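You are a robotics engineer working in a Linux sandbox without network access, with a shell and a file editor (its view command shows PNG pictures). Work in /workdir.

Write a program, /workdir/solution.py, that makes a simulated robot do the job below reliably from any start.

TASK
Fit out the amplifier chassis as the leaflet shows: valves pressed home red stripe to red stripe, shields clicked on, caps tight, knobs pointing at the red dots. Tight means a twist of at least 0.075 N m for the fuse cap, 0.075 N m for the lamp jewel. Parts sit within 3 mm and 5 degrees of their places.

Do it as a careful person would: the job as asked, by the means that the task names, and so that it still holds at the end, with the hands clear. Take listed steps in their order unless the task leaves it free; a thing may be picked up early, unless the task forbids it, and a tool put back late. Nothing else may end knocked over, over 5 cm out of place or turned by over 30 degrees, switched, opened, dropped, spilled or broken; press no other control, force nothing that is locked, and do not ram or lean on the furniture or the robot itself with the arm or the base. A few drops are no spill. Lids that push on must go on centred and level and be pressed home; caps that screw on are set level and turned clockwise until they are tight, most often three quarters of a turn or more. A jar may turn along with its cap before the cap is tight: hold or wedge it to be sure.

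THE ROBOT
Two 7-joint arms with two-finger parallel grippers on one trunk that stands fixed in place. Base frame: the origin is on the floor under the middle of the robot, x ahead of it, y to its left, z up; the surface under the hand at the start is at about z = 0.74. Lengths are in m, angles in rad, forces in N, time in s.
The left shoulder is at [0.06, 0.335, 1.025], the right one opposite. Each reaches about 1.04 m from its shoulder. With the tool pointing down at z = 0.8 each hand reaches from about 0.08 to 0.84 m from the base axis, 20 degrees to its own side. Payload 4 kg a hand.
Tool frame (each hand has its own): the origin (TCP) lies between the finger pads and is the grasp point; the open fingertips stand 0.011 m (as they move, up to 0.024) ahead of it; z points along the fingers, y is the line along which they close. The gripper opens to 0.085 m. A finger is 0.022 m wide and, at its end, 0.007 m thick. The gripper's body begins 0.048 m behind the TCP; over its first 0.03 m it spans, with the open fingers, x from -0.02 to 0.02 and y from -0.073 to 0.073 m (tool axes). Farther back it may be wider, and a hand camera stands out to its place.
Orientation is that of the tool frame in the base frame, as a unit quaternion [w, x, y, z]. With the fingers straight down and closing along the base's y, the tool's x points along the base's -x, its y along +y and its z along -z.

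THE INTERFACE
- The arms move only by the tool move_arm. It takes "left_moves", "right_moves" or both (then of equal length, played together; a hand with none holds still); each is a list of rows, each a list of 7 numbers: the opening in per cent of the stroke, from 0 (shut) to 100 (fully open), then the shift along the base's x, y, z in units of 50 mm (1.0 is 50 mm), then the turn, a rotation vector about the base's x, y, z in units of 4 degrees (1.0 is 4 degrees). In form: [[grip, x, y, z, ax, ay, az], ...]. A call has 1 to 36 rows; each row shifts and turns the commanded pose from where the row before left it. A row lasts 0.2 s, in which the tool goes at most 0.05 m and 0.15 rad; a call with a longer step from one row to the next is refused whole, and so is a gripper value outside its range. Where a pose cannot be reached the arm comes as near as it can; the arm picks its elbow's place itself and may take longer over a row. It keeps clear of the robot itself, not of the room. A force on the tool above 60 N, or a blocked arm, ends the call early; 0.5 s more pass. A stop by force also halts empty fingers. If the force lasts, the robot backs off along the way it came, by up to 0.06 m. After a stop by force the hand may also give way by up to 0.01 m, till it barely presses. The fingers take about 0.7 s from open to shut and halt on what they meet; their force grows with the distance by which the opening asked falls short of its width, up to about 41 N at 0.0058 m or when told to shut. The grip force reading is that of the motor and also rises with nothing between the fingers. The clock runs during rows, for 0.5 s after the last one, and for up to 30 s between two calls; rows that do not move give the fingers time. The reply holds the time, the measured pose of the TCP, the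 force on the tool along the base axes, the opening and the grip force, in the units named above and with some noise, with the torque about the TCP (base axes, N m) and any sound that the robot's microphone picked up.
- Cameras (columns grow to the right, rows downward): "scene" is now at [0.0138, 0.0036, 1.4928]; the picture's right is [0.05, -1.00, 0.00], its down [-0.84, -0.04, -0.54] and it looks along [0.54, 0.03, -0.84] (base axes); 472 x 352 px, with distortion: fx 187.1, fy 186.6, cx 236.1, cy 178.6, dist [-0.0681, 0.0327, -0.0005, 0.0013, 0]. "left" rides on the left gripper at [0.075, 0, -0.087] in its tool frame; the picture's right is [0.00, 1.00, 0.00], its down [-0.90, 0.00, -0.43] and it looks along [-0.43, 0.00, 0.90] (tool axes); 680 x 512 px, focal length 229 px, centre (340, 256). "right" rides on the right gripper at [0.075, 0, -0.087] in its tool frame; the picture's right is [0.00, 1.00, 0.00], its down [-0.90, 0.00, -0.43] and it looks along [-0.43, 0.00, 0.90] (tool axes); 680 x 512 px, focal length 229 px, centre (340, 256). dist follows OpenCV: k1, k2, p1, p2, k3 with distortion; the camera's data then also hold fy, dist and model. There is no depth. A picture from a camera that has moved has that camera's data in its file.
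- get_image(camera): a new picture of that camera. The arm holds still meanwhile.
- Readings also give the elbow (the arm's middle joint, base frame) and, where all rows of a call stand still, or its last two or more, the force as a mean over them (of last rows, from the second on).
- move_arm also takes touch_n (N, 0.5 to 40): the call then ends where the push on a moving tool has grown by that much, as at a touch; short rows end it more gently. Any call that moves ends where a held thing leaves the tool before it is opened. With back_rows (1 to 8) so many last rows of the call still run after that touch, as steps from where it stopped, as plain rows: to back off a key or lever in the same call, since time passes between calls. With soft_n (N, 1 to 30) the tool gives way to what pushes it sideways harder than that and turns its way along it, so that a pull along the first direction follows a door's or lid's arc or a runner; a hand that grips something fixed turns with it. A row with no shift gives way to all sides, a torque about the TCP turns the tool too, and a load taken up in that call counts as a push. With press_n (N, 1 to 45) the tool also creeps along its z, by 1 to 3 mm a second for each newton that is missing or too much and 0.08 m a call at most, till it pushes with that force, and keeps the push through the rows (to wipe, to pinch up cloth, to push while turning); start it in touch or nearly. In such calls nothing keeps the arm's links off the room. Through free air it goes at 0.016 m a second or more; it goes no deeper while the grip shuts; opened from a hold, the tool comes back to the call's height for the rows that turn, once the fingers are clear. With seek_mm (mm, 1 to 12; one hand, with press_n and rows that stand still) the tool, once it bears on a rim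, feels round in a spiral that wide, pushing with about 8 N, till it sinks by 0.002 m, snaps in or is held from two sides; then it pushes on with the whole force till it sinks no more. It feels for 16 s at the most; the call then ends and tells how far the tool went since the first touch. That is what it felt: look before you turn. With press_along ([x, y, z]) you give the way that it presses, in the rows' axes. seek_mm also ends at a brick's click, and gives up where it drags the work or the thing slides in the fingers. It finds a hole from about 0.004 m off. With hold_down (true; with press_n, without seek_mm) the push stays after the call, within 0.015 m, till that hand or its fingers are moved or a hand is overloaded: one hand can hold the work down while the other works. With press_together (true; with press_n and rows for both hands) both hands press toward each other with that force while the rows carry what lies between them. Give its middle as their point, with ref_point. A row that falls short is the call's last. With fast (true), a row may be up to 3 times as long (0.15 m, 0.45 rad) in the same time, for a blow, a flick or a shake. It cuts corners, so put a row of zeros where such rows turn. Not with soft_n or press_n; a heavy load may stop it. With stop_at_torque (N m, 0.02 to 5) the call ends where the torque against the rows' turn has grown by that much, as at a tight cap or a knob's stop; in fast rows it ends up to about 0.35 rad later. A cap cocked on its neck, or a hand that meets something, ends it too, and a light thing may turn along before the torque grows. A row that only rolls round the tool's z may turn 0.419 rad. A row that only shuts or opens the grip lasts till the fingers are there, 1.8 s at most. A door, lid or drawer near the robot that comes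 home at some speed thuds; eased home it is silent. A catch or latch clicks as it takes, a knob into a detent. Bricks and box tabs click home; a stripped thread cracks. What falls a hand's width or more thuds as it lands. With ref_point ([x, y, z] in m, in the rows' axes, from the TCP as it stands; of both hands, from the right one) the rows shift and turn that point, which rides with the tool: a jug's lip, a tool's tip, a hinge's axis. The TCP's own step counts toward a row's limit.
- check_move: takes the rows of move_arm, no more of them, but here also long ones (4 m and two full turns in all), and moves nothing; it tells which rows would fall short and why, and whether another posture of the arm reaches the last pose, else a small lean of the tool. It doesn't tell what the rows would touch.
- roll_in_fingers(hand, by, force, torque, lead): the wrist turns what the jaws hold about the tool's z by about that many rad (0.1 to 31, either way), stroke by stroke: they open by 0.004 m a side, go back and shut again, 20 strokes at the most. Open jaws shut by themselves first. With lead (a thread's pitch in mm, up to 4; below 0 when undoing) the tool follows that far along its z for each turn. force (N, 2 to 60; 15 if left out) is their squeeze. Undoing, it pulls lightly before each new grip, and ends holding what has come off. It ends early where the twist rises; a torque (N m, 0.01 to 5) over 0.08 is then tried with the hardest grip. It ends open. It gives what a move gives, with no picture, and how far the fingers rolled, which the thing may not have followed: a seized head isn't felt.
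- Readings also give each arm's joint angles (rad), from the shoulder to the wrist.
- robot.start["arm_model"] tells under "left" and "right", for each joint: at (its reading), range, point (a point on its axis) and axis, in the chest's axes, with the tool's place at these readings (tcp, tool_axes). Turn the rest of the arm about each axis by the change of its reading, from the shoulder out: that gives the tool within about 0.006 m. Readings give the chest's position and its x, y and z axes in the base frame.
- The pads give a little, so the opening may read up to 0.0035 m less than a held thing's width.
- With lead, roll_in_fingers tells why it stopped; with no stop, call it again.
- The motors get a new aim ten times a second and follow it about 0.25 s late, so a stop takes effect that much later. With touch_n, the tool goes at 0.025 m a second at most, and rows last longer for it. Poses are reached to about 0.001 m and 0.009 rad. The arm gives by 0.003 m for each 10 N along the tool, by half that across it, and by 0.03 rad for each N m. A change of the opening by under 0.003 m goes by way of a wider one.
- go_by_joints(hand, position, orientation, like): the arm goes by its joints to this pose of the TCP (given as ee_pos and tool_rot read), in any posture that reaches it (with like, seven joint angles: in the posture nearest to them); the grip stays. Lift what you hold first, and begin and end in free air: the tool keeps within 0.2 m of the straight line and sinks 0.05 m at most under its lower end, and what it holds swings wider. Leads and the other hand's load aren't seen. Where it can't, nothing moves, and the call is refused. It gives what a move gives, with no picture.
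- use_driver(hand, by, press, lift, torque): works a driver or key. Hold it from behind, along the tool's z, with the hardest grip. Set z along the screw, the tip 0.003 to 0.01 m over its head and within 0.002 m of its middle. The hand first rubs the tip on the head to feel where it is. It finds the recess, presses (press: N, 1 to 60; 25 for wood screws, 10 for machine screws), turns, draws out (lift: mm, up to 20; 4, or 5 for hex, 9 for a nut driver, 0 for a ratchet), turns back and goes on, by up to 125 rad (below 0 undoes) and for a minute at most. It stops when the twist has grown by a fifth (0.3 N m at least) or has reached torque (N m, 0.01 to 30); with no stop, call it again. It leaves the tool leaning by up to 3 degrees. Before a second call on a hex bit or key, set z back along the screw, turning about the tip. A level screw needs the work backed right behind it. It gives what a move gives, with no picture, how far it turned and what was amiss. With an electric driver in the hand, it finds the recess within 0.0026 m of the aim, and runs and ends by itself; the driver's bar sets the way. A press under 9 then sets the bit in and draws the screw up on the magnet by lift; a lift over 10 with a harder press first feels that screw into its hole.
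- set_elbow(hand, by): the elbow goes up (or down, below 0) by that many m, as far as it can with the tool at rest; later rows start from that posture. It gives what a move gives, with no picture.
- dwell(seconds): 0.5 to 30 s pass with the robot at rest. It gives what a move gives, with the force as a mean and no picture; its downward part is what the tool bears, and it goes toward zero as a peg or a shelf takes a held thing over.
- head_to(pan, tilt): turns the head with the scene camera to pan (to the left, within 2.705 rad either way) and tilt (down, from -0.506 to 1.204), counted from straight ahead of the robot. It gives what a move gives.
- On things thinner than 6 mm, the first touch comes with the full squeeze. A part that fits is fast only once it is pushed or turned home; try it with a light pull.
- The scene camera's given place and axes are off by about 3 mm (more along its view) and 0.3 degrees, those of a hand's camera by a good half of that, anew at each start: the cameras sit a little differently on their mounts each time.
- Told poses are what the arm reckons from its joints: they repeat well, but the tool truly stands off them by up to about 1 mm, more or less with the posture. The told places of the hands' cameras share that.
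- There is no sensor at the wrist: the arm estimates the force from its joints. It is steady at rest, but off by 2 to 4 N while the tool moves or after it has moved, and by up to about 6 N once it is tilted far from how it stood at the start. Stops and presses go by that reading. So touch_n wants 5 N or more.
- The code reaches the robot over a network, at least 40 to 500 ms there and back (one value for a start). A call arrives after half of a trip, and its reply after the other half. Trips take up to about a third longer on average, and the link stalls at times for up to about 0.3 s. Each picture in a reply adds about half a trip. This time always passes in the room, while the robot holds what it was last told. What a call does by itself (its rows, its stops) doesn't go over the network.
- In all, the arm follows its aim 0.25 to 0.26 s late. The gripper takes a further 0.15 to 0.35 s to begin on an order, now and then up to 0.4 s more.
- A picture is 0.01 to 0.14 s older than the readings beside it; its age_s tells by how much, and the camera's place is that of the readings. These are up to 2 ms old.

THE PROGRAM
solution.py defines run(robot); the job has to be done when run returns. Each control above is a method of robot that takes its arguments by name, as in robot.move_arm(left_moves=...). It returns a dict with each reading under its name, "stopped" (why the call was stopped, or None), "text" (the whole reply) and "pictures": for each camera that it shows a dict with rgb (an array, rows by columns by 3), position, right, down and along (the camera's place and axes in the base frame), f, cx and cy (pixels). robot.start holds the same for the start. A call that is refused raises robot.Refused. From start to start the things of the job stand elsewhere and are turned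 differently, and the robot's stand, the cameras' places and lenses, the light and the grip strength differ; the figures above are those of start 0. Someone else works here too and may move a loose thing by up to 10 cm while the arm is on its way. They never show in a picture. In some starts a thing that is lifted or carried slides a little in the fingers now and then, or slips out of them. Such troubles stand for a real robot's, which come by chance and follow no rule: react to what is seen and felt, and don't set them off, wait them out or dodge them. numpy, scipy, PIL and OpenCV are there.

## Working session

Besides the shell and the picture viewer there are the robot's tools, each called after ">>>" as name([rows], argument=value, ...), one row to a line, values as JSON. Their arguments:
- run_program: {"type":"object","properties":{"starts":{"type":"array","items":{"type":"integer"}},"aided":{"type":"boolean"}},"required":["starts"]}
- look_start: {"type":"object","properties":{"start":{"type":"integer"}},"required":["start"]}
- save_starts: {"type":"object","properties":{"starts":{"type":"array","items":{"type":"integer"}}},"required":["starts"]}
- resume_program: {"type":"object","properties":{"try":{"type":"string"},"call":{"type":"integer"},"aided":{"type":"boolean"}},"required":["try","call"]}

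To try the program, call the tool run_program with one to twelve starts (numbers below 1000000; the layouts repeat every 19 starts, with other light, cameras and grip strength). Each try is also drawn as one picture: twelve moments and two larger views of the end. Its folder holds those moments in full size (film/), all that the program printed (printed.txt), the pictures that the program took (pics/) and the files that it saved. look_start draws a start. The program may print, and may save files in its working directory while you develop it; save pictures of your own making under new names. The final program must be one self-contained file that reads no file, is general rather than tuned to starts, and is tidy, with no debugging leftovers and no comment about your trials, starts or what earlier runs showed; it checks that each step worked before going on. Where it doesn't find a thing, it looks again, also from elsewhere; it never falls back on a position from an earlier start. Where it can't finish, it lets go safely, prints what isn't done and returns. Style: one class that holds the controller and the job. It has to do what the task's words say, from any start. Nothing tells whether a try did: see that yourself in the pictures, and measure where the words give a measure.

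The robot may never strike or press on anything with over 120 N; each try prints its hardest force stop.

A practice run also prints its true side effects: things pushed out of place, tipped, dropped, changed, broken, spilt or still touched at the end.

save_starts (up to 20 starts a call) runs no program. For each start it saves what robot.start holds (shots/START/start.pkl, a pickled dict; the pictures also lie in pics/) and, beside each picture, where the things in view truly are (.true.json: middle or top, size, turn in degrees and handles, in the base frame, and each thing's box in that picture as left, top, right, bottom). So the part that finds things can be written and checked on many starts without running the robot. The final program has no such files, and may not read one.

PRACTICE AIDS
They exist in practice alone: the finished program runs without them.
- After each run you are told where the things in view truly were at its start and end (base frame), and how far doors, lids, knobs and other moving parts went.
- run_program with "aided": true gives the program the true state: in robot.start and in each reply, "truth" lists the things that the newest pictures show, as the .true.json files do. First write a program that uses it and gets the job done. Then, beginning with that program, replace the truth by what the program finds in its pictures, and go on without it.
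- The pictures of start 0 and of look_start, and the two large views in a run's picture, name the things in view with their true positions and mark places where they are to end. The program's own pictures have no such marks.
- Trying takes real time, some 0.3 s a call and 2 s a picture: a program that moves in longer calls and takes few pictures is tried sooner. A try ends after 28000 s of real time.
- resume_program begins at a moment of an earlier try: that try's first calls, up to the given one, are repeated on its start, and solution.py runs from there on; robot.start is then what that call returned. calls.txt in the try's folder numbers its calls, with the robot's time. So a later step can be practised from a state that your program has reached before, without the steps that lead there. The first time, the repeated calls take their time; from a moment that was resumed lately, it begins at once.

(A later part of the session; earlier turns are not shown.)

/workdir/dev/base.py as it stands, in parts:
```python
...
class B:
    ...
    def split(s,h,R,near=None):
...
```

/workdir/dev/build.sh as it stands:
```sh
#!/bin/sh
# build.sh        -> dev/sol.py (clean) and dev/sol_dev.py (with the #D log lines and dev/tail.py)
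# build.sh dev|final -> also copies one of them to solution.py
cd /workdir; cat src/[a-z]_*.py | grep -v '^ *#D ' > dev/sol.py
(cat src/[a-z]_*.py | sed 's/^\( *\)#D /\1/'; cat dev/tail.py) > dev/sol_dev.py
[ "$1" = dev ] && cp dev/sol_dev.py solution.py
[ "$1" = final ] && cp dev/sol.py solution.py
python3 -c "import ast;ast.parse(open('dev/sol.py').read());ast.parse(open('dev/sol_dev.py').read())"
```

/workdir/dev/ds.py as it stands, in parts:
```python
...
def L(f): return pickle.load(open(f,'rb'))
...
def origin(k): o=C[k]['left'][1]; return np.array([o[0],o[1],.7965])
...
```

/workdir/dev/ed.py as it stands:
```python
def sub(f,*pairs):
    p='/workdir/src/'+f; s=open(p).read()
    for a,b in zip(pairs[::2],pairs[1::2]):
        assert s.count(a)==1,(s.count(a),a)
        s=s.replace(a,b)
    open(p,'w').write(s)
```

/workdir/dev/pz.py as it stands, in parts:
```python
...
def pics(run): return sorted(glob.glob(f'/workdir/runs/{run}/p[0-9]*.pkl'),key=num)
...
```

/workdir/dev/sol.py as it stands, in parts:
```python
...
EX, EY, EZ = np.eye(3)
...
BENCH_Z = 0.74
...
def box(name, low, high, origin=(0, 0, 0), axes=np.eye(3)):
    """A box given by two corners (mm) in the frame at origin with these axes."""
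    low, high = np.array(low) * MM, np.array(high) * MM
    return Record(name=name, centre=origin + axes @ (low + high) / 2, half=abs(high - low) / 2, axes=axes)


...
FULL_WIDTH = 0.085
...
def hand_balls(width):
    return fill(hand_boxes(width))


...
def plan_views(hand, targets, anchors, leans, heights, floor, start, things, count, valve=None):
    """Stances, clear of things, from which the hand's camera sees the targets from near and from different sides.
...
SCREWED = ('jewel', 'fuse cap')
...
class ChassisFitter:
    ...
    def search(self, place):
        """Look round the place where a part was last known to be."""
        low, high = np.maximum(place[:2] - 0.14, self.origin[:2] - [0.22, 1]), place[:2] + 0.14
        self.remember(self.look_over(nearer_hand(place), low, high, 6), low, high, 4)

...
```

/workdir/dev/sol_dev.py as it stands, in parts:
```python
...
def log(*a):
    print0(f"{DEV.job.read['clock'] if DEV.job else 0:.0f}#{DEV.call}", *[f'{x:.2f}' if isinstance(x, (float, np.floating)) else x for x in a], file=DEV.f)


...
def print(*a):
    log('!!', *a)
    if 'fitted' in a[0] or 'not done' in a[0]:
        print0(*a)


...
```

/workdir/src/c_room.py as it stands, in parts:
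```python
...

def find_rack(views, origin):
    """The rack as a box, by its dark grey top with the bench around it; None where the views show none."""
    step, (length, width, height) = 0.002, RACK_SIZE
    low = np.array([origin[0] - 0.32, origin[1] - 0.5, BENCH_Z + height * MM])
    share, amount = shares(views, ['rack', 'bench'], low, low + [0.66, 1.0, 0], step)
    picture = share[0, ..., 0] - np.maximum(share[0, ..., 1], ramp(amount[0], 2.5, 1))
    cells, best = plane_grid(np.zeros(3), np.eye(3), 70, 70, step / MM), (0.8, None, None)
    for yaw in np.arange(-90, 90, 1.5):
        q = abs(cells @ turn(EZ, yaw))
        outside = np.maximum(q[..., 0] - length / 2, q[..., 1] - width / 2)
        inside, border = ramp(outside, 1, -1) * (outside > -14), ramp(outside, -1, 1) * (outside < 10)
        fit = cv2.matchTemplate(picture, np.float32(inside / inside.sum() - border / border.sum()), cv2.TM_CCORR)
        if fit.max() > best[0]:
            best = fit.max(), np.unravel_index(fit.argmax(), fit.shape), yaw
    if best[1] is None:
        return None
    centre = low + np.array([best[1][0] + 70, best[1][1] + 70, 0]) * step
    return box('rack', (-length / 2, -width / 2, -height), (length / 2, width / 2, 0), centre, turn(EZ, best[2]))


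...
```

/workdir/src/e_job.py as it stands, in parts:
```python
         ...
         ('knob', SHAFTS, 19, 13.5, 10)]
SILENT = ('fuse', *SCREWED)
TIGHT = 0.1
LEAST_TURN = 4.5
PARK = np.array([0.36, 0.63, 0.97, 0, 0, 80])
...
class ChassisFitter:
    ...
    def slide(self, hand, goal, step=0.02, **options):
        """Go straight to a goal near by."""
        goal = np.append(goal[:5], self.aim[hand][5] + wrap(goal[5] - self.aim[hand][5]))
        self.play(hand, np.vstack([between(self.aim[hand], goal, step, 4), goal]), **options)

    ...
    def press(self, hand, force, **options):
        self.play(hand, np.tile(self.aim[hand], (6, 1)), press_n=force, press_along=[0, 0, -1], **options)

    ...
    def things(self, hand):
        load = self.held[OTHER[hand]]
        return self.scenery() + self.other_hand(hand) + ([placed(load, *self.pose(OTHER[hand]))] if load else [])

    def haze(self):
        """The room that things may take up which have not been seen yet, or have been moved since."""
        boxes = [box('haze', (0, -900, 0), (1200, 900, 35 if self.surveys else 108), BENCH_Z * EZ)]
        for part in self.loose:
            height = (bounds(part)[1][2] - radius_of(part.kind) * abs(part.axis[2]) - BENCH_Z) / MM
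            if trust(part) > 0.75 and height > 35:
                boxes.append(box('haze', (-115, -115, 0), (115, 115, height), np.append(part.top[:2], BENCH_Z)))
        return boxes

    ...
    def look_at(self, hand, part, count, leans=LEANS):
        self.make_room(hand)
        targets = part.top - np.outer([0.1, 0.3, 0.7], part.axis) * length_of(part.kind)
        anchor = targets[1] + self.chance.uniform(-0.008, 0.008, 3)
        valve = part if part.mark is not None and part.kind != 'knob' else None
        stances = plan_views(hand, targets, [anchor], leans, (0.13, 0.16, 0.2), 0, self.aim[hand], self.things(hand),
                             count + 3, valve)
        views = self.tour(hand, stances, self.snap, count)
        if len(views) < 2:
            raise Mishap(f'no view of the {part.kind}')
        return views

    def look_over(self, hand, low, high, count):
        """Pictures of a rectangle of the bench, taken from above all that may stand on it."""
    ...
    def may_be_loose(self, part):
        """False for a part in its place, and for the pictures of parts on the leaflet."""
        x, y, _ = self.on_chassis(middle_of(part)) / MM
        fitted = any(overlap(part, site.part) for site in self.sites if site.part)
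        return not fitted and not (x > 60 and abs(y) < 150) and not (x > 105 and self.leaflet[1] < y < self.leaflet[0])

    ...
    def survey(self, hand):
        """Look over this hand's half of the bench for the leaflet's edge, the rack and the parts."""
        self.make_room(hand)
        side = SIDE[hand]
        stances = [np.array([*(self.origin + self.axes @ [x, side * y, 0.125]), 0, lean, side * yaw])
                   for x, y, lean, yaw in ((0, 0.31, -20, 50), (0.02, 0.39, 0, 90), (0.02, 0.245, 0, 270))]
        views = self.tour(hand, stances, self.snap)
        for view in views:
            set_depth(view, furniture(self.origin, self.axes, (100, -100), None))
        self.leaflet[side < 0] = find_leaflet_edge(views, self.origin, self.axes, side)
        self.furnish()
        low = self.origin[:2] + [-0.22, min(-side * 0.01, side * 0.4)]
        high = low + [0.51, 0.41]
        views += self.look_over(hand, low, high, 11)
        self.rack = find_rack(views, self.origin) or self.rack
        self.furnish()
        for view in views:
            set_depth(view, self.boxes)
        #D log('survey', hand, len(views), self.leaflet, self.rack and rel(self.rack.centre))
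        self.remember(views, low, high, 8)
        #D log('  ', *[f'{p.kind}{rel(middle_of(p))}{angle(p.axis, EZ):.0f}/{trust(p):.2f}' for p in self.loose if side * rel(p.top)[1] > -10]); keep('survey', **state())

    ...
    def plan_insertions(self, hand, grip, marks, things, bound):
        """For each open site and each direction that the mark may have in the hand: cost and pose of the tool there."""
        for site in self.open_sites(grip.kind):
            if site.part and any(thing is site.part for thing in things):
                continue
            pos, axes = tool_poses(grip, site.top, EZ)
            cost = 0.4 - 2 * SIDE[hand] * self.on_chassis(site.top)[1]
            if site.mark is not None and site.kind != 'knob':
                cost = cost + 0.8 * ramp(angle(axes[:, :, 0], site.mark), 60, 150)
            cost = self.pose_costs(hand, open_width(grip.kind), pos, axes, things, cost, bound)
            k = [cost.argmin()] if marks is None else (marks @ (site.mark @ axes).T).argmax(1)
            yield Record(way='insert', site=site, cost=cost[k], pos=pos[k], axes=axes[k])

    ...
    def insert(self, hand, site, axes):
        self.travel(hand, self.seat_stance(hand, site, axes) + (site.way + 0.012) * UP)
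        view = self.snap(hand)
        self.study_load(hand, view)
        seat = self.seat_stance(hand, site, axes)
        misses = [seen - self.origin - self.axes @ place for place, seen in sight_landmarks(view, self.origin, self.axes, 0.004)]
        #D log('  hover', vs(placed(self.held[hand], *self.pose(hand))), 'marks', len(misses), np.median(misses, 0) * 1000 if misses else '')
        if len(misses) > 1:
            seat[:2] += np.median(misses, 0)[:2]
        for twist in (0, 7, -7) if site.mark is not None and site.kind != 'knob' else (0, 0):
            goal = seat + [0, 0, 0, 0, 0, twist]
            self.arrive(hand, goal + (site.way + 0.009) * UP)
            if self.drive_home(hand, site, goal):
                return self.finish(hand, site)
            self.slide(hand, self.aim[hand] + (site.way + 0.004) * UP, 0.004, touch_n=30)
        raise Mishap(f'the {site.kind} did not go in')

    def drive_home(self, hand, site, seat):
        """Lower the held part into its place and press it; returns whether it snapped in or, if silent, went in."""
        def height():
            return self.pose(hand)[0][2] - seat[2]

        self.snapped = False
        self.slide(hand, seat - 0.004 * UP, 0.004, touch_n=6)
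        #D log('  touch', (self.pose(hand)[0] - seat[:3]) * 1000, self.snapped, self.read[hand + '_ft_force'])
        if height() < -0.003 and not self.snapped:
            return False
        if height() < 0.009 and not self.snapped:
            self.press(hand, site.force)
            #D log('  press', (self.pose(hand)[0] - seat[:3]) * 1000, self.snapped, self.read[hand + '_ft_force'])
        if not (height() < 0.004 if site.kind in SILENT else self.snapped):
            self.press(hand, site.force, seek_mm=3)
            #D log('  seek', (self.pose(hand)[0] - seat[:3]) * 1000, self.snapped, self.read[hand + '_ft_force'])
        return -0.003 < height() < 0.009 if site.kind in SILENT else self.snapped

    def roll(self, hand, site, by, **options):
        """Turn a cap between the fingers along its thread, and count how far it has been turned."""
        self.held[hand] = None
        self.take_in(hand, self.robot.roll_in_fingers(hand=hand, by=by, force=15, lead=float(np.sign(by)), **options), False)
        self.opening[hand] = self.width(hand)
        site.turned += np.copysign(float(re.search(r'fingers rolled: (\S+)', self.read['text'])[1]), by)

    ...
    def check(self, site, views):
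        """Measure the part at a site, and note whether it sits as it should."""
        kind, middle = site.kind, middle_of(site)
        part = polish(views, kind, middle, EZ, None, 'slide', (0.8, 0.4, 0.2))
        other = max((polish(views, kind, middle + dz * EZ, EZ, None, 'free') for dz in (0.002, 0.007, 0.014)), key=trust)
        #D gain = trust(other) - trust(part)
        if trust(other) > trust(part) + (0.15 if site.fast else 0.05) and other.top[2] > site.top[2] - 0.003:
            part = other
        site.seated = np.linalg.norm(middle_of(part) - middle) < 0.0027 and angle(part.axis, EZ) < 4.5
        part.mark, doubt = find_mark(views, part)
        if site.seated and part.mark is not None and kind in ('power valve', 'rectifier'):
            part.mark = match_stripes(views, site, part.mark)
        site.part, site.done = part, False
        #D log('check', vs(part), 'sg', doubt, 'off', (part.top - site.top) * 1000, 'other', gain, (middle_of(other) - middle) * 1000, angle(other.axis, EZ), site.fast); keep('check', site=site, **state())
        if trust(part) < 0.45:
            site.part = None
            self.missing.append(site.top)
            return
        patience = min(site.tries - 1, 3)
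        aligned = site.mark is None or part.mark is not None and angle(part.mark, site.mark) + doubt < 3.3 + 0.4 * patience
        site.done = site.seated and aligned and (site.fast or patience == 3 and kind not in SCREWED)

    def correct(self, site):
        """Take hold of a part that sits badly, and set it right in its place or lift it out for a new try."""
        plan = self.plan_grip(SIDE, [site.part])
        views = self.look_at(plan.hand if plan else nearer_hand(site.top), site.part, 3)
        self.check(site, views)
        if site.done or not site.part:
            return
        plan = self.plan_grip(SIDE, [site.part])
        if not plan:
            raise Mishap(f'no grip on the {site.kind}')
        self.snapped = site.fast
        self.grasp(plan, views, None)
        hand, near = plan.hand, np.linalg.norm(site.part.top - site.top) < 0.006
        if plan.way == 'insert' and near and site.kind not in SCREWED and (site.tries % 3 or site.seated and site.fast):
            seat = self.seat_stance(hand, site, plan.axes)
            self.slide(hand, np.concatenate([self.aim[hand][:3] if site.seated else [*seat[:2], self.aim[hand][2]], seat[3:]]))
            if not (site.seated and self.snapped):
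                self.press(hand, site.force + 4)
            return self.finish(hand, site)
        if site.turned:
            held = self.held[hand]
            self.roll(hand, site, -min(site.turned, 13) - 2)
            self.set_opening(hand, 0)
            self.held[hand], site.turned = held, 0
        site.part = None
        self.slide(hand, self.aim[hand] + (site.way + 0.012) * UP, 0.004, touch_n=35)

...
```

```bash
cd /workdir/dev; export OMP_NUM_THREADS=1 OPENBLAS_NUM_THREADS=1; cat > e1.py <<'EOF'
from ed import sub
sub('e_job.py',
"not (x > 105 and self.leaflet[1]", "not (x > 135 and self.leaflet[1]",
"""        low = self.origin[:2] + [-0.22, min(-side * 0.01, side * 0.4)]
        high = low + [0.51, 0.41]
        views += self.look_over(hand, low, high, 11)
""", """        reach, count = (0.4, 11) if self.surveys < 2 else (0.48, 15)
        low = self.origin[:2] + [-0.22, min(-side * 0.01, side * reach)]
        high = low + [0.51, reach + 0.01]
        views += self.look_over(hand, low, high, count)
""")
EOF
python e1.py; cd ..; sh dev/build.sh dev; cd dev; cat > q29.py <<'EOF'
from pz import *
R=[]
for run in sorted({f.split('/')[3] for f in glob.glob('/workdir/runs/019_*/survey_*.pk')}):
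    S=L(sorted(glob.glob(f'/workdir/runs/{run}/survey_*.pk'),key=num)[1]); o=S['origin']
    for f in pics(run):
        p=L(f)
        if p['width']>.08:
            B=np.vstack([hand_balls(FULL_WIDTH),hand_balls(.02)]); c=p['pose'][0]+B[:,:3]@p['pose'][1].T; z=c[:,2]-B[:,3]-BENCH_Z
            R.append((z.min()*1000,*((c[z.argmin()]-o)[:2]*1000)))
R=np.array(R); print(len(R),np.percentile(R[:,0],[0,1,5,10,25,50]).round()); print(R[np.argsort(R[:,0])[:25]].round().tolist())
EOF
python q29.py; grep -hE 'seen|unclear' ../runs/019_*/log.txt | awk '{k=$4; sub(/@.*/,"",k); for(i=1;i<=NF;i++) if($i=="tr") v=$(i+1); a[k]=a[k]" "v} END{for(k in a) print k, a[k]}' | cut -c1-220
```

```text
1307 [  9.  14.  26.  35.  58. 103.]
[[9.0, -158.0, 104.0], [9.0, -203.0, -93.0], [9.0, -167.0, 7.0], [9.0, -160.0, 111.0], [10.0, -205.0, -86.0], [10.0, -172.0, -180.0], [11.0, -194.0, 17.0], [11.0, -199.0, -250.0], [11.0, -233.0, -195.0], [11.0, -53.0, -294.0], [13.0, 17.0, -361.0], [13.0, -202.0, 16.0], [13.0, -134.0, -169.0], [14.0, -162.0, -179.0], [14.0, -127.0, -225.0], [14.0, -212.0, -181.0], [15.0, -202.0, -206.0], [15.0, 109.0, 277.0], [16.0, -152.0, -16.0], [17.0, -109.0, -297.0], [17.0, 95.0, -391.0], [18.0, -88.0, -313.0], [18.0, -239.0, -46.0], [18.0, -56.0, -238.0], [18.0, 58.0, -303.0]]
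small  1.13 1.09 0.98 1.05 1.01 1.06 0.94 1.11 1.08 1.06 0.99 1.05 1.06 0.96 1.00 1.03 1.11 1.13 1.01 1.08 0.98 1.04 1.04 1.05
rectifier  1.04 1.05 1.07 1.08 1.06 1.15 1.05
power  0.92 0.99 0.98 0.96 0.95 0.93 0.99 0.98 0.88 1.08 0.95 0.95 0.97 1.04
jewel  0.85 1.01 0.92 0.82 1.04 0.86 0.85 0.82
bulb  1.09 1.01 0.91 1.01 0.99 1.10 0.87 0.96 1.04
shield  0.82 0.85 0.89 0.94 0.88 0.80 0.84 0.93 0.86 0.93 0.87 0.88 0.95 0.88 0.85 0.81 0.87 0.90 0.88 0.87 0.94 0.87 0.90 0.93
knob  0.89 0.73 0.75 0.80 0.77 0.90 0.88 0.71 0.97 0.93 0.87 0.80 0.85 0.90 0.87 0.73 0.85 0.86 0.89 0.82 0.85 0.86 0.88 0.88 0.74 0.85 0.86 0.85 0.91 0.82
fuse  0.92 0.80 1.05 0.74 1.02 0.85 0.84 0.89 1.01 0.78 1.04 0.74 1.04 0.93 1.09 0.84 0.99
```

```bash
cd /workdir; grep -hE ' check (small|power|rect|knob)' runs/019_start47/log.txt | cut -c1-170; grep -E 'load|hover|touch|press|seek|grasp' runs/019_start47/log.txt | grep -A6 -E 'load power' | cut -c1-170; for s in 33 34 38 40 44 45 47; do echo $s $(grep -c ' check [a-z ]*@' runs/019_start$s/log.txt) $(grep -c ' seek' runs/019_start$s/log.txt); done; sed -n '/start40/!b' /dev/null; awk -F'[# ]' '{if($1-p>45) print p, $0; p=$1}' runs/019_start40/log.txt | cut -c1-200
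```

```text
586#315 check small valve@[  1 125  33] tilt 0 tr 0.81 mark -179.3 sg 0.70 off [0.8 0.2 0. ] other 0.15 [-2.7 -0.2  1. ] 13.37 True
640#351 check small valve@[ 0 80 33] tilt 0 tr 0.81 mark -179.3 sg 0.98 off [0.  0.2 0. ] other 0.04 [ 0.6  0.1 -1. ] 1.11 True
705#390 check small valve@[ 0 34 33] tilt 0 tr 0.79 mark -179.8 sg 1.04 off [ 0.  -0.6  0. ] other 0.00 [-2.7  0.1 -0.7] 5.03 True
958#545 check power valve@[  3 -68  41] tilt 0 tr 0.85 mark 179.4 sg 0.47 off [ 2.6 -0.2  0. ] other 0.04 [ 2.7 -0.4 -0.2] 2.88 True
1024#583 check power valve@[  0 -19  41] tilt 0 tr 0.87 mark 178.0 sg 0.68 off [ 0.  -1.2  0. ] other 0.08 [ 0.1 -0.8  0.5] 1.75 True
1086#621 check rectifier@[   0 -122   48] tilt 0 tr 0.95 mark 176.5 sg 0.47 off [ 0.  -0.2  0. ] other 0.04 [ 0.8  0.2 -2.2] 1.39 True
1103#632 check rectifier@[   0 -122   48] tilt 0 tr 1.00 mark 177.1 sg 0.38 off [-0.2 -0.2  0. ] other 0.03 [-0.2 -0.1  0.2] 0.43 True
1130#650 check rectifier@[   0 -122   48] tilt 0 tr 0.91 mark 178.6 sg 0.50 off [-0.2  0.   0. ] other 0.03 [-0.8  0.2 -0. ] 0.98 True
1186#688 check knob@[-59 118  11] tilt 0 tr 0.85 mark 0.4 sg 0.47 off [-0.4  0.4  0. ] other 0.00 [-0.4  0.5 -0.4] 0.03 True
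1239#724 check knob@[-58  72  11] tilt 0 tr 0.84 mark -0.1 sg 0.47 off [-0.2  0.   0. ] other 0.04 [-0.4 -0.1 -0.3] 4.05 True
1306#764 check knob@[-59 -20  11] tilt 0 tr 0.84 mark 0.3 sg 0.48 off [-0.6  0.2  0. ] other 0.04 [-0.7  0.3  0.3] 0.75 True
1358#801 check knob@[-58  26  11] tilt 0 tr 0.74 mark -0.6 sg 0.50 off [0. 0. 0.] other 0.05 [-0.   0.4  0.5] 1.92 True
941#531   load power valve@[  1 -67  68] tilt 0 tr 1.01 mark -179.7 turned -3.02 sg 0.67
941#531   hover power valve@[  1 -67  68] tilt 0 tr 1.01 mark -179.7 marks 6 [-0.2  0.   0. ]
946#534   touch [ 0.2 -0.4  5.9] False [-0.9, 0.6, -1.5]
946#535   > move_arm {'press_n': 25}  ['heard: snap']
947#535   press [ 2.4 -1.   0.2] True [-3.4, 3.7, 22.5]
973#557 grasp left slant 0 insert 0.59 [   0.    0. -100.]
1000#569   load power valve@[  1 -19  67] tilt 0 tr 1.06 mark 179.9 turned -1.80 sg 3.71
1000#569   hover power valve@[  1 -19  67] tilt 0 tr 1.06 mark 179.9 marks 4 [0.3 0.8 0. ]
1004#572   touch [-0.8 -0.   7.9] False [-1.5, -0.7, -2.8]
1004#573   > move_arm {'press_n': 25}  ['heard: snap']
1006#573   press [ 0.3 -2.2  0.2] True [-5.7, 1.6, 19.2]
1040#595 grasp left slant 0 insert 0.76 [ 0.  0. 70.]
1068#608   load rectifier@[   0 -122   74] tilt 0 tr 1.12 mark -179.8 turned -4.37 sg 1.85
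33 21 4
34 19 2
38 17 2
40 17 5
44 21 1
45 17 4
47 19 4
42 104#63 survey left 14 [np.int64(212), -320] [ -2 240 -46]
145 206#127 survey right 14 [np.int64(212), np.int64(-212)] [ -2 240 -46]
491 569#271 check jewel@[-59 -72  21] tilt 0 tr 0.95 sg inf off [-0.6 -0.4  0. ] other 0.06 [-0.7 -0.4  0.1] 2.04 True
633 702#312 check fuse cap@[ -58 -122   26] tilt 0 tr 0.91 sg inf off [ 0.  -0.2  0. ] other 0.03 [-0.2 -0.3  0.7] 4.05 True
```

```bash
cd /workdir; cat > dev/q30.py <<'EOF'
import glob,re,sys,numpy as np
np.set_printoptions(precision=1,suppress=True,linewidth=200)
D={}
for f in sorted(glob.glob(f'/workdir/runs/{sys.argv[1]}_*/log.txt')):
    last=None
    for l in open(f):
        m=re.search(r'  (touch|press|seek) \[([^\]]*)\]',l)
        if m: last=np.array(m[2].split(),float)
        m=re.search(r' check ([a-z ]+)@.* off \[([^\]]*)\]',l)
        if m and last is not None:
            mk=re.search(r'mark (-?[\d.]+)',l); a=(float(mk[1])+90)%180-90 if mk else 0
            D.setdefault(m[1],[]).append([*last[:2],*np.array(m[2].split(),float)[:2],a]); last=None
for k,v in D.items():
    v=np.array(v); print(k,len(v),'tool rms',np.sqrt((v[:,:2]**2).mean(0)),'max',np.hypot(*v[:,:2].T).max().round(1),'check rms',np.sqrt((v[:,2:4]**2).mean(0)),'max',np.hypot(*v[:,2:4].T).max().round(1),'corr',np.corrcoef(v[:,:2].ravel(),v[:,2:4].ravel())[0,1].round(2),'mark',np.sort(v[:,4]) if v[:,4].any() else '')
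EOF
python dev/q30.py '01[5-9]'
```

```text
bulb 30 tool rms [0.5 0.6] max 1.5 check rms [0.3 0.3] max 1.3 corr 0.03 mark 
fuse 28 tool rms [0.9 1.5] max 7.0 check rms [0.5 0.3] max 0.8 corr 0.03 mark 
jewel 27 tool rms [0.5 0.5] max 1.5 check rms [0.5 0.5] max 1.3 corr -0.12 mark 
fuse cap 27 tool rms [0.7 0.5] max 2.5 check rms [0.4 0.4] max 1.2 corr -0.05 mark 
small valve 79 tool rms [0.8 0.9] max 6.7 check rms [0.7 2.4] max 20.7 corr 0.52 mark [-11.7 -11.6  -8.9  -7.9  -6.4  -5.8  -4.6  -4.3  -4.1  -4.1  -2.2  -2.1  -1.8  -1.6  -1.5  -1.3  -1.3  -1.1  -1.1  -1.   -1.   -1.   -0.9  -0.9  -0.8  -0.8  -0.8  -0.8  -0.7  -0.7  -0.7  -0.5  -0.4
  -0.3  -0.3  -0.2  -0.2  -0.1  -0.1  -0.1   0.    0.    0.1   0.1   0.2   0.2   0.3   0.3   0.3   0.4   0.4   0.4   0.6   0.6   0.7   0.7   0.7   0.9   1.    1.    1.1   1.1   1.1   1.2   1.3   1.3
   1.4   1.4   1.8   2.    2.2   2.3   2.3   3.1   3.2   7.9   8.7  10.9  13.4]
shield 68 tool rms [0.7 0.8] max 2.1 check rms [0.3 0.3] max 1.6 corr -0.01 mark 
power valve 44 tool rms [1.3 1.1] max 2.9 check rms [1.3 0.8] max 4.4 corr 0.64 mark [-15.8  -3.5  -3.1  -2.7  -2.   -1.8  -1.6  -1.4  -1.3  -1.1  -1.1  -0.9  -0.8  -0.7  -0.6  -0.6  -0.5  -0.5  -0.4  -0.3  -0.2  -0.2  -0.2  -0.1  -0.1  -0.1  -0.1   0.    0.    0.    0.1   0.1   0.1
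   0.1   0.2   0.3   0.4   0.5   0.5   0.6   1.6   1.7   2.1   2.2]
rectifier 21 tool rms [0.9 0.9] max 2.9 check rms [0.9 0.7] max 3.1 corr 0.59 mark [-6.7 -3.5 -2.3 -1.1 -0.9 -0.6 -0.5 -0.4  0.   0.2  0.2  0.4  0.6  1.   1.2  1.2  1.4  1.8  2.2  3.9  7. ]
knob 83 tool rms [0.7 0.5] max 2.2 check rms [0.4 0.3] max 1.0 corr -0.22 mark [-8.1 -4.7 -2.6 -1.7 -1.1 -1.1 -1.  -1.  -0.9 -0.9 -0.8 -0.8 -0.8 -0.8 -0.8 -0.7 -0.6 -0.6 -0.6 -0.5 -0.5 -0.5 -0.5 -0.5 -0.5 -0.4 -0.4 -0.4 -0.4 -0.4 -0.4 -0.3 -0.3 -0.3 -0.3 -0.2 -0.2 -0.2 -0.2
 -0.2 -0.2 -0.1 -0.1 -0.1 -0.1 -0.1  0.   0.   0.   0.   0.   0.   0.1  0.1  0.1  0.1  0.1  0.2  0.2  0.2  0.2  0.2  0.2  0.3  0.3  0.3  0.3  0.3  0.3  0.4  0.4  0.5  0.5  0.6  0.7  0.8  0.9  1.4
  2.1  2.4  2.7  4.3  6.8]
```

```bash
cd /workdir/dev; export OMP_NUM_THREADS=1 OPENBLAS_NUM_THREADS=1; cat > e1.py <<'EOF'
from ed import sub
sub('c_room.py',
"""def find_rack(views, origin):""", """def layer(height):
    \"\"\"The room over the whole bench up to this height (mm).\"\"\"
    return box('layer', (0, -900, 0), (1200, 900, height), BENCH_Z * EZ)


def find_rack(views, origin):""")
sub('e_job.py',
"boxes = [box('haze', (0, -900, 0), (1200, 900, 35 if self.surveys else 108), BENCH_Z * EZ)]", "boxes = [layer(35 if self.surveys else 108)]",
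"""        stances = plan_views(hand, targets, [anchor], leans, (0.13, 0.16, 0.2), 0, self.aim[hand], self.things(hand),
                             count + 3, valve)
""", """        stances = plan_views(hand, targets, [anchor], leans, (0.13, 0.16, 0.2), 0, self.aim[hand],
                             self.things(hand) + [layer(10)], count + 3, valve)
""",
"""        if height() < 0.009 and not self.snapped:
            self.press(hand, site.force)
""", """        if height() < 0.009 and not self.snapped:
            self.press_home(hand, site, site.force)
""",
"""                self.press(hand, site.force + 4)
""", """                self.press_home(hand, site, site.force + 4)
""",
"""    def roll(self, hand, site, by, **options):""", """    def press_home(self, hand, site, force):
        \"\"\"Press the held part into its place. The arm gives sideways under the load, so a valve is set upright again.\"\"\"
        before = self.aim[hand][:2]
        self.press(hand, force)
        if self.snapped and site.kind in VALVES and np.linalg.norm(self.aim[hand][:2] - before) > 0.001:
            #D log('  upright', (self.aim[hand][:2] - before) * 1000)
            self.slide(hand, np.append(before, self.aim[hand][2:]))

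    def roll(self, hand, site, by, **options):""",
"SILENT = ('fuse', *SCREWED)\n", "SILENT = ('fuse', *SCREWED)\nVALVES = ('small valve', 'power valve', 'rectifier')\n",
"valve = part if part.mark is not None and part.kind != 'knob' else None", "valve = part if part.kind in VALVES and part.mark is not None else None",
"            if site.mark is not None and site.kind != 'knob':\n", "            if site.kind in VALVES:\n",
"for twist in (0, 7, -7) if site.mark is not None and site.kind != 'knob' else (0, 0):", "for twist in (0, 7, -7) if site.kind in VALVES else (0, 0):",
"kind in ('power valve', 'rectifier'):", "kind in VALVES[1:]:")
EOF
python e1.py; cd ..; sh dev/build.sh dev; grep -h -B4 ' seek \[' runs/019_*/log.txt | grep -E 'hover|touch|press \[|seek \[' | cut -c1-100 | sed 's/^[0-9#]* *//' | awk '/hover/{printf "\n%s ", $2; next} {sub(/ \[[^]]*\]$/,""); printf "| %s ", $0}'
```

```text
shield@[ | touch [ 0.2  0.1 11.1] False | > move_arm {'press_n': 12, 'seek_mm': 3} stopped in row 6 (right hand): it sank and bears  | seek [-0.1 -1.3 -0.8] True 
shield@[ | touch [-0.8  0.1 11.7] False | > move_arm {'press_n': 12, 'seek_mm': 3} stopped in row 6 (right hand): it sank and bears  | seek [-0.3 -2.  -0.3] True 
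power | touch [-0.5 -0.5  9.4] False | > move_arm {'press_n': 25, 'seek_mm': 3} stopped in row 6 (left hand): it sank and bears  | seek [ 0.4 -1.3  0.2] True 
rectifier@[ | touch [-0.  -0.6  9.1] False | > move_arm {'press_n': 25, 'seek_mm': 3}  ['the right tool went since the first touch: [- | seek [-0.2  0.8  3.4] False 
shield@[ | touch [-0.3 -0.1 10.5] False | > move_arm {'press_n': 12, 'seek_mm': 3} stopped in row 6 (right hand): it sank and bears  | seek [-0.3 -1.  -0.5] True 
knob@[-57 | touch [ 0.4 -0.   9.2] False | > move_arm {'press_n': 10, 'seek_mm': 3} stopped in row 6 (left hand): it sank and bears  | seek [-0.1 -0.6 -0.5] True 
bulb@[-58 | touch [ 0.   0.6 10.6] False | > move_arm {'press_n': 10, 'seek_mm': 3} stopped in row 6 (right hand): it sank and bears  | seek [ 0.3 -0.6  0.2] True 
fuse@[ | touch [-0.2  0.3 18.2] False | > move_arm {'press_n': 6, 'seek_mm': 3} stopped in row 6 (right hand): it sank and bears a | seek [ 1.8 -0.9 -0.7] False 
knob@[-58 | touch [ 0.1 -0.7  9.6] False | > move_arm {'press_n': 10, 'seek_mm': 3} stopped in row 6 (left hand): it sank and bears  | seek [ 1.6 -0.8 -0.6] True 
fuse@[ | touch [ 0.4 -0.1 17.9] False | > move_arm {'press_n': 6, 'seek_mm': 3} stopped in row 6 (right hand): it sank and bears a | seek [-1.4  1.2  0.1] False 
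small | touch [0.3 0.3 6.9] False | press [ 0.3 -0.4  6.6] False | > move_arm {'press_n': 16, 'seek_mm': 3} stopped in row 6 (left hand): it sank and bears a | seek [-0.8 -0.1  0.3] True 
shield@[ | touch [ 0.1  0.5 11.6] False | > move_arm {'press_n': 12, 'seek_mm': 3} stopped in row 6 (left hand): it sank and bears a | seek [-2.  -0.3 -0.4] True 
power | touch [-0.6  1.3 11.5] False | > move_arm {'press_n': 25, 'seek_mm': 3} stopped in row 6 (left hand): it sank and bears  | seek [-0.5  2.  -0. ] True 
knob@[-59 | touch [ 0.4 -0.1 10.2] False | > move_arm {'press_n': 10, 'seek_mm': 3} stopped in row 6 (left hand): it sank and bears  | seek [-2.1  0.5 -0. ] True 
bulb@[-59 | touch [-0.2 -0.7 10.1] False | > move_arm {'press_n': 10, 'seek_mm': 3} stopped in row 6 (left hand): it sank and bears a | seek [-1.   0.7 -0.5] True 
fuse@[ | touch [ 1.   0.1 18. ] False | > move_arm {'press_n': 6, 'seek_mm': 3} stopped in row 6 (right hand): it sank and bears a | seek [-1.4  0.6 -0.1] False 
shield@[ | touch [-0.5  0.1 10.9] False | > move_arm {'press_n': 12, 'seek_mm': 3} stopped in row 6 (right hand): it sank and bears  | seek [ 0.1 -0.4 -0.3] True 
rectifier@[ | touch [-0.6  0.8 13.5] False | > move_arm {'press_n': 25, 'seek_mm': 3} stopped in row 6 (right hand): it sank and bears | seek [0.7 0.4 0.4] True 
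knob@[-58 | touch [ 0.9 -0.2  9.9] False | > move_arm {'press_n': 10, 'seek_mm': 3} stopped in row 6 (right hand): it sank and bears | seek [-1.   0.3 -0.5] True 
fuse@[ | touch [ 0.2 -0.  18.4] False | > move_arm {'press_n': 6, 'seek_mm': 3} stopped in row 6 (right hand): it sank and bears a | seek [-0.9 -1.3 -0.1] False 
shield@[ | touch [ 0.3  0.5 11.2] False | > move_arm {'press_n': 12, 'seek_mm': 3} stopped in row 6 (right hand): it sank and bears  | seek [ 0.3 -1.1 -0.9] True 
shield@[ | touch [0.4 0.4 9.6] False | > move_arm {'press_n': 12, 'seek_mm': 3} stopped in row 6 (right hand): it sank and bears  | seek [ 0.  -1.4 -2.5] True 
shield@[ | touch [ 0.  -0.5 10.7] False | > move_arm {'press_n': 12, 'seek_mm': 3} stopped in row 6 (right hand): it sank and bears  | seek [-0.2 -1.5 -0.5] True 
```

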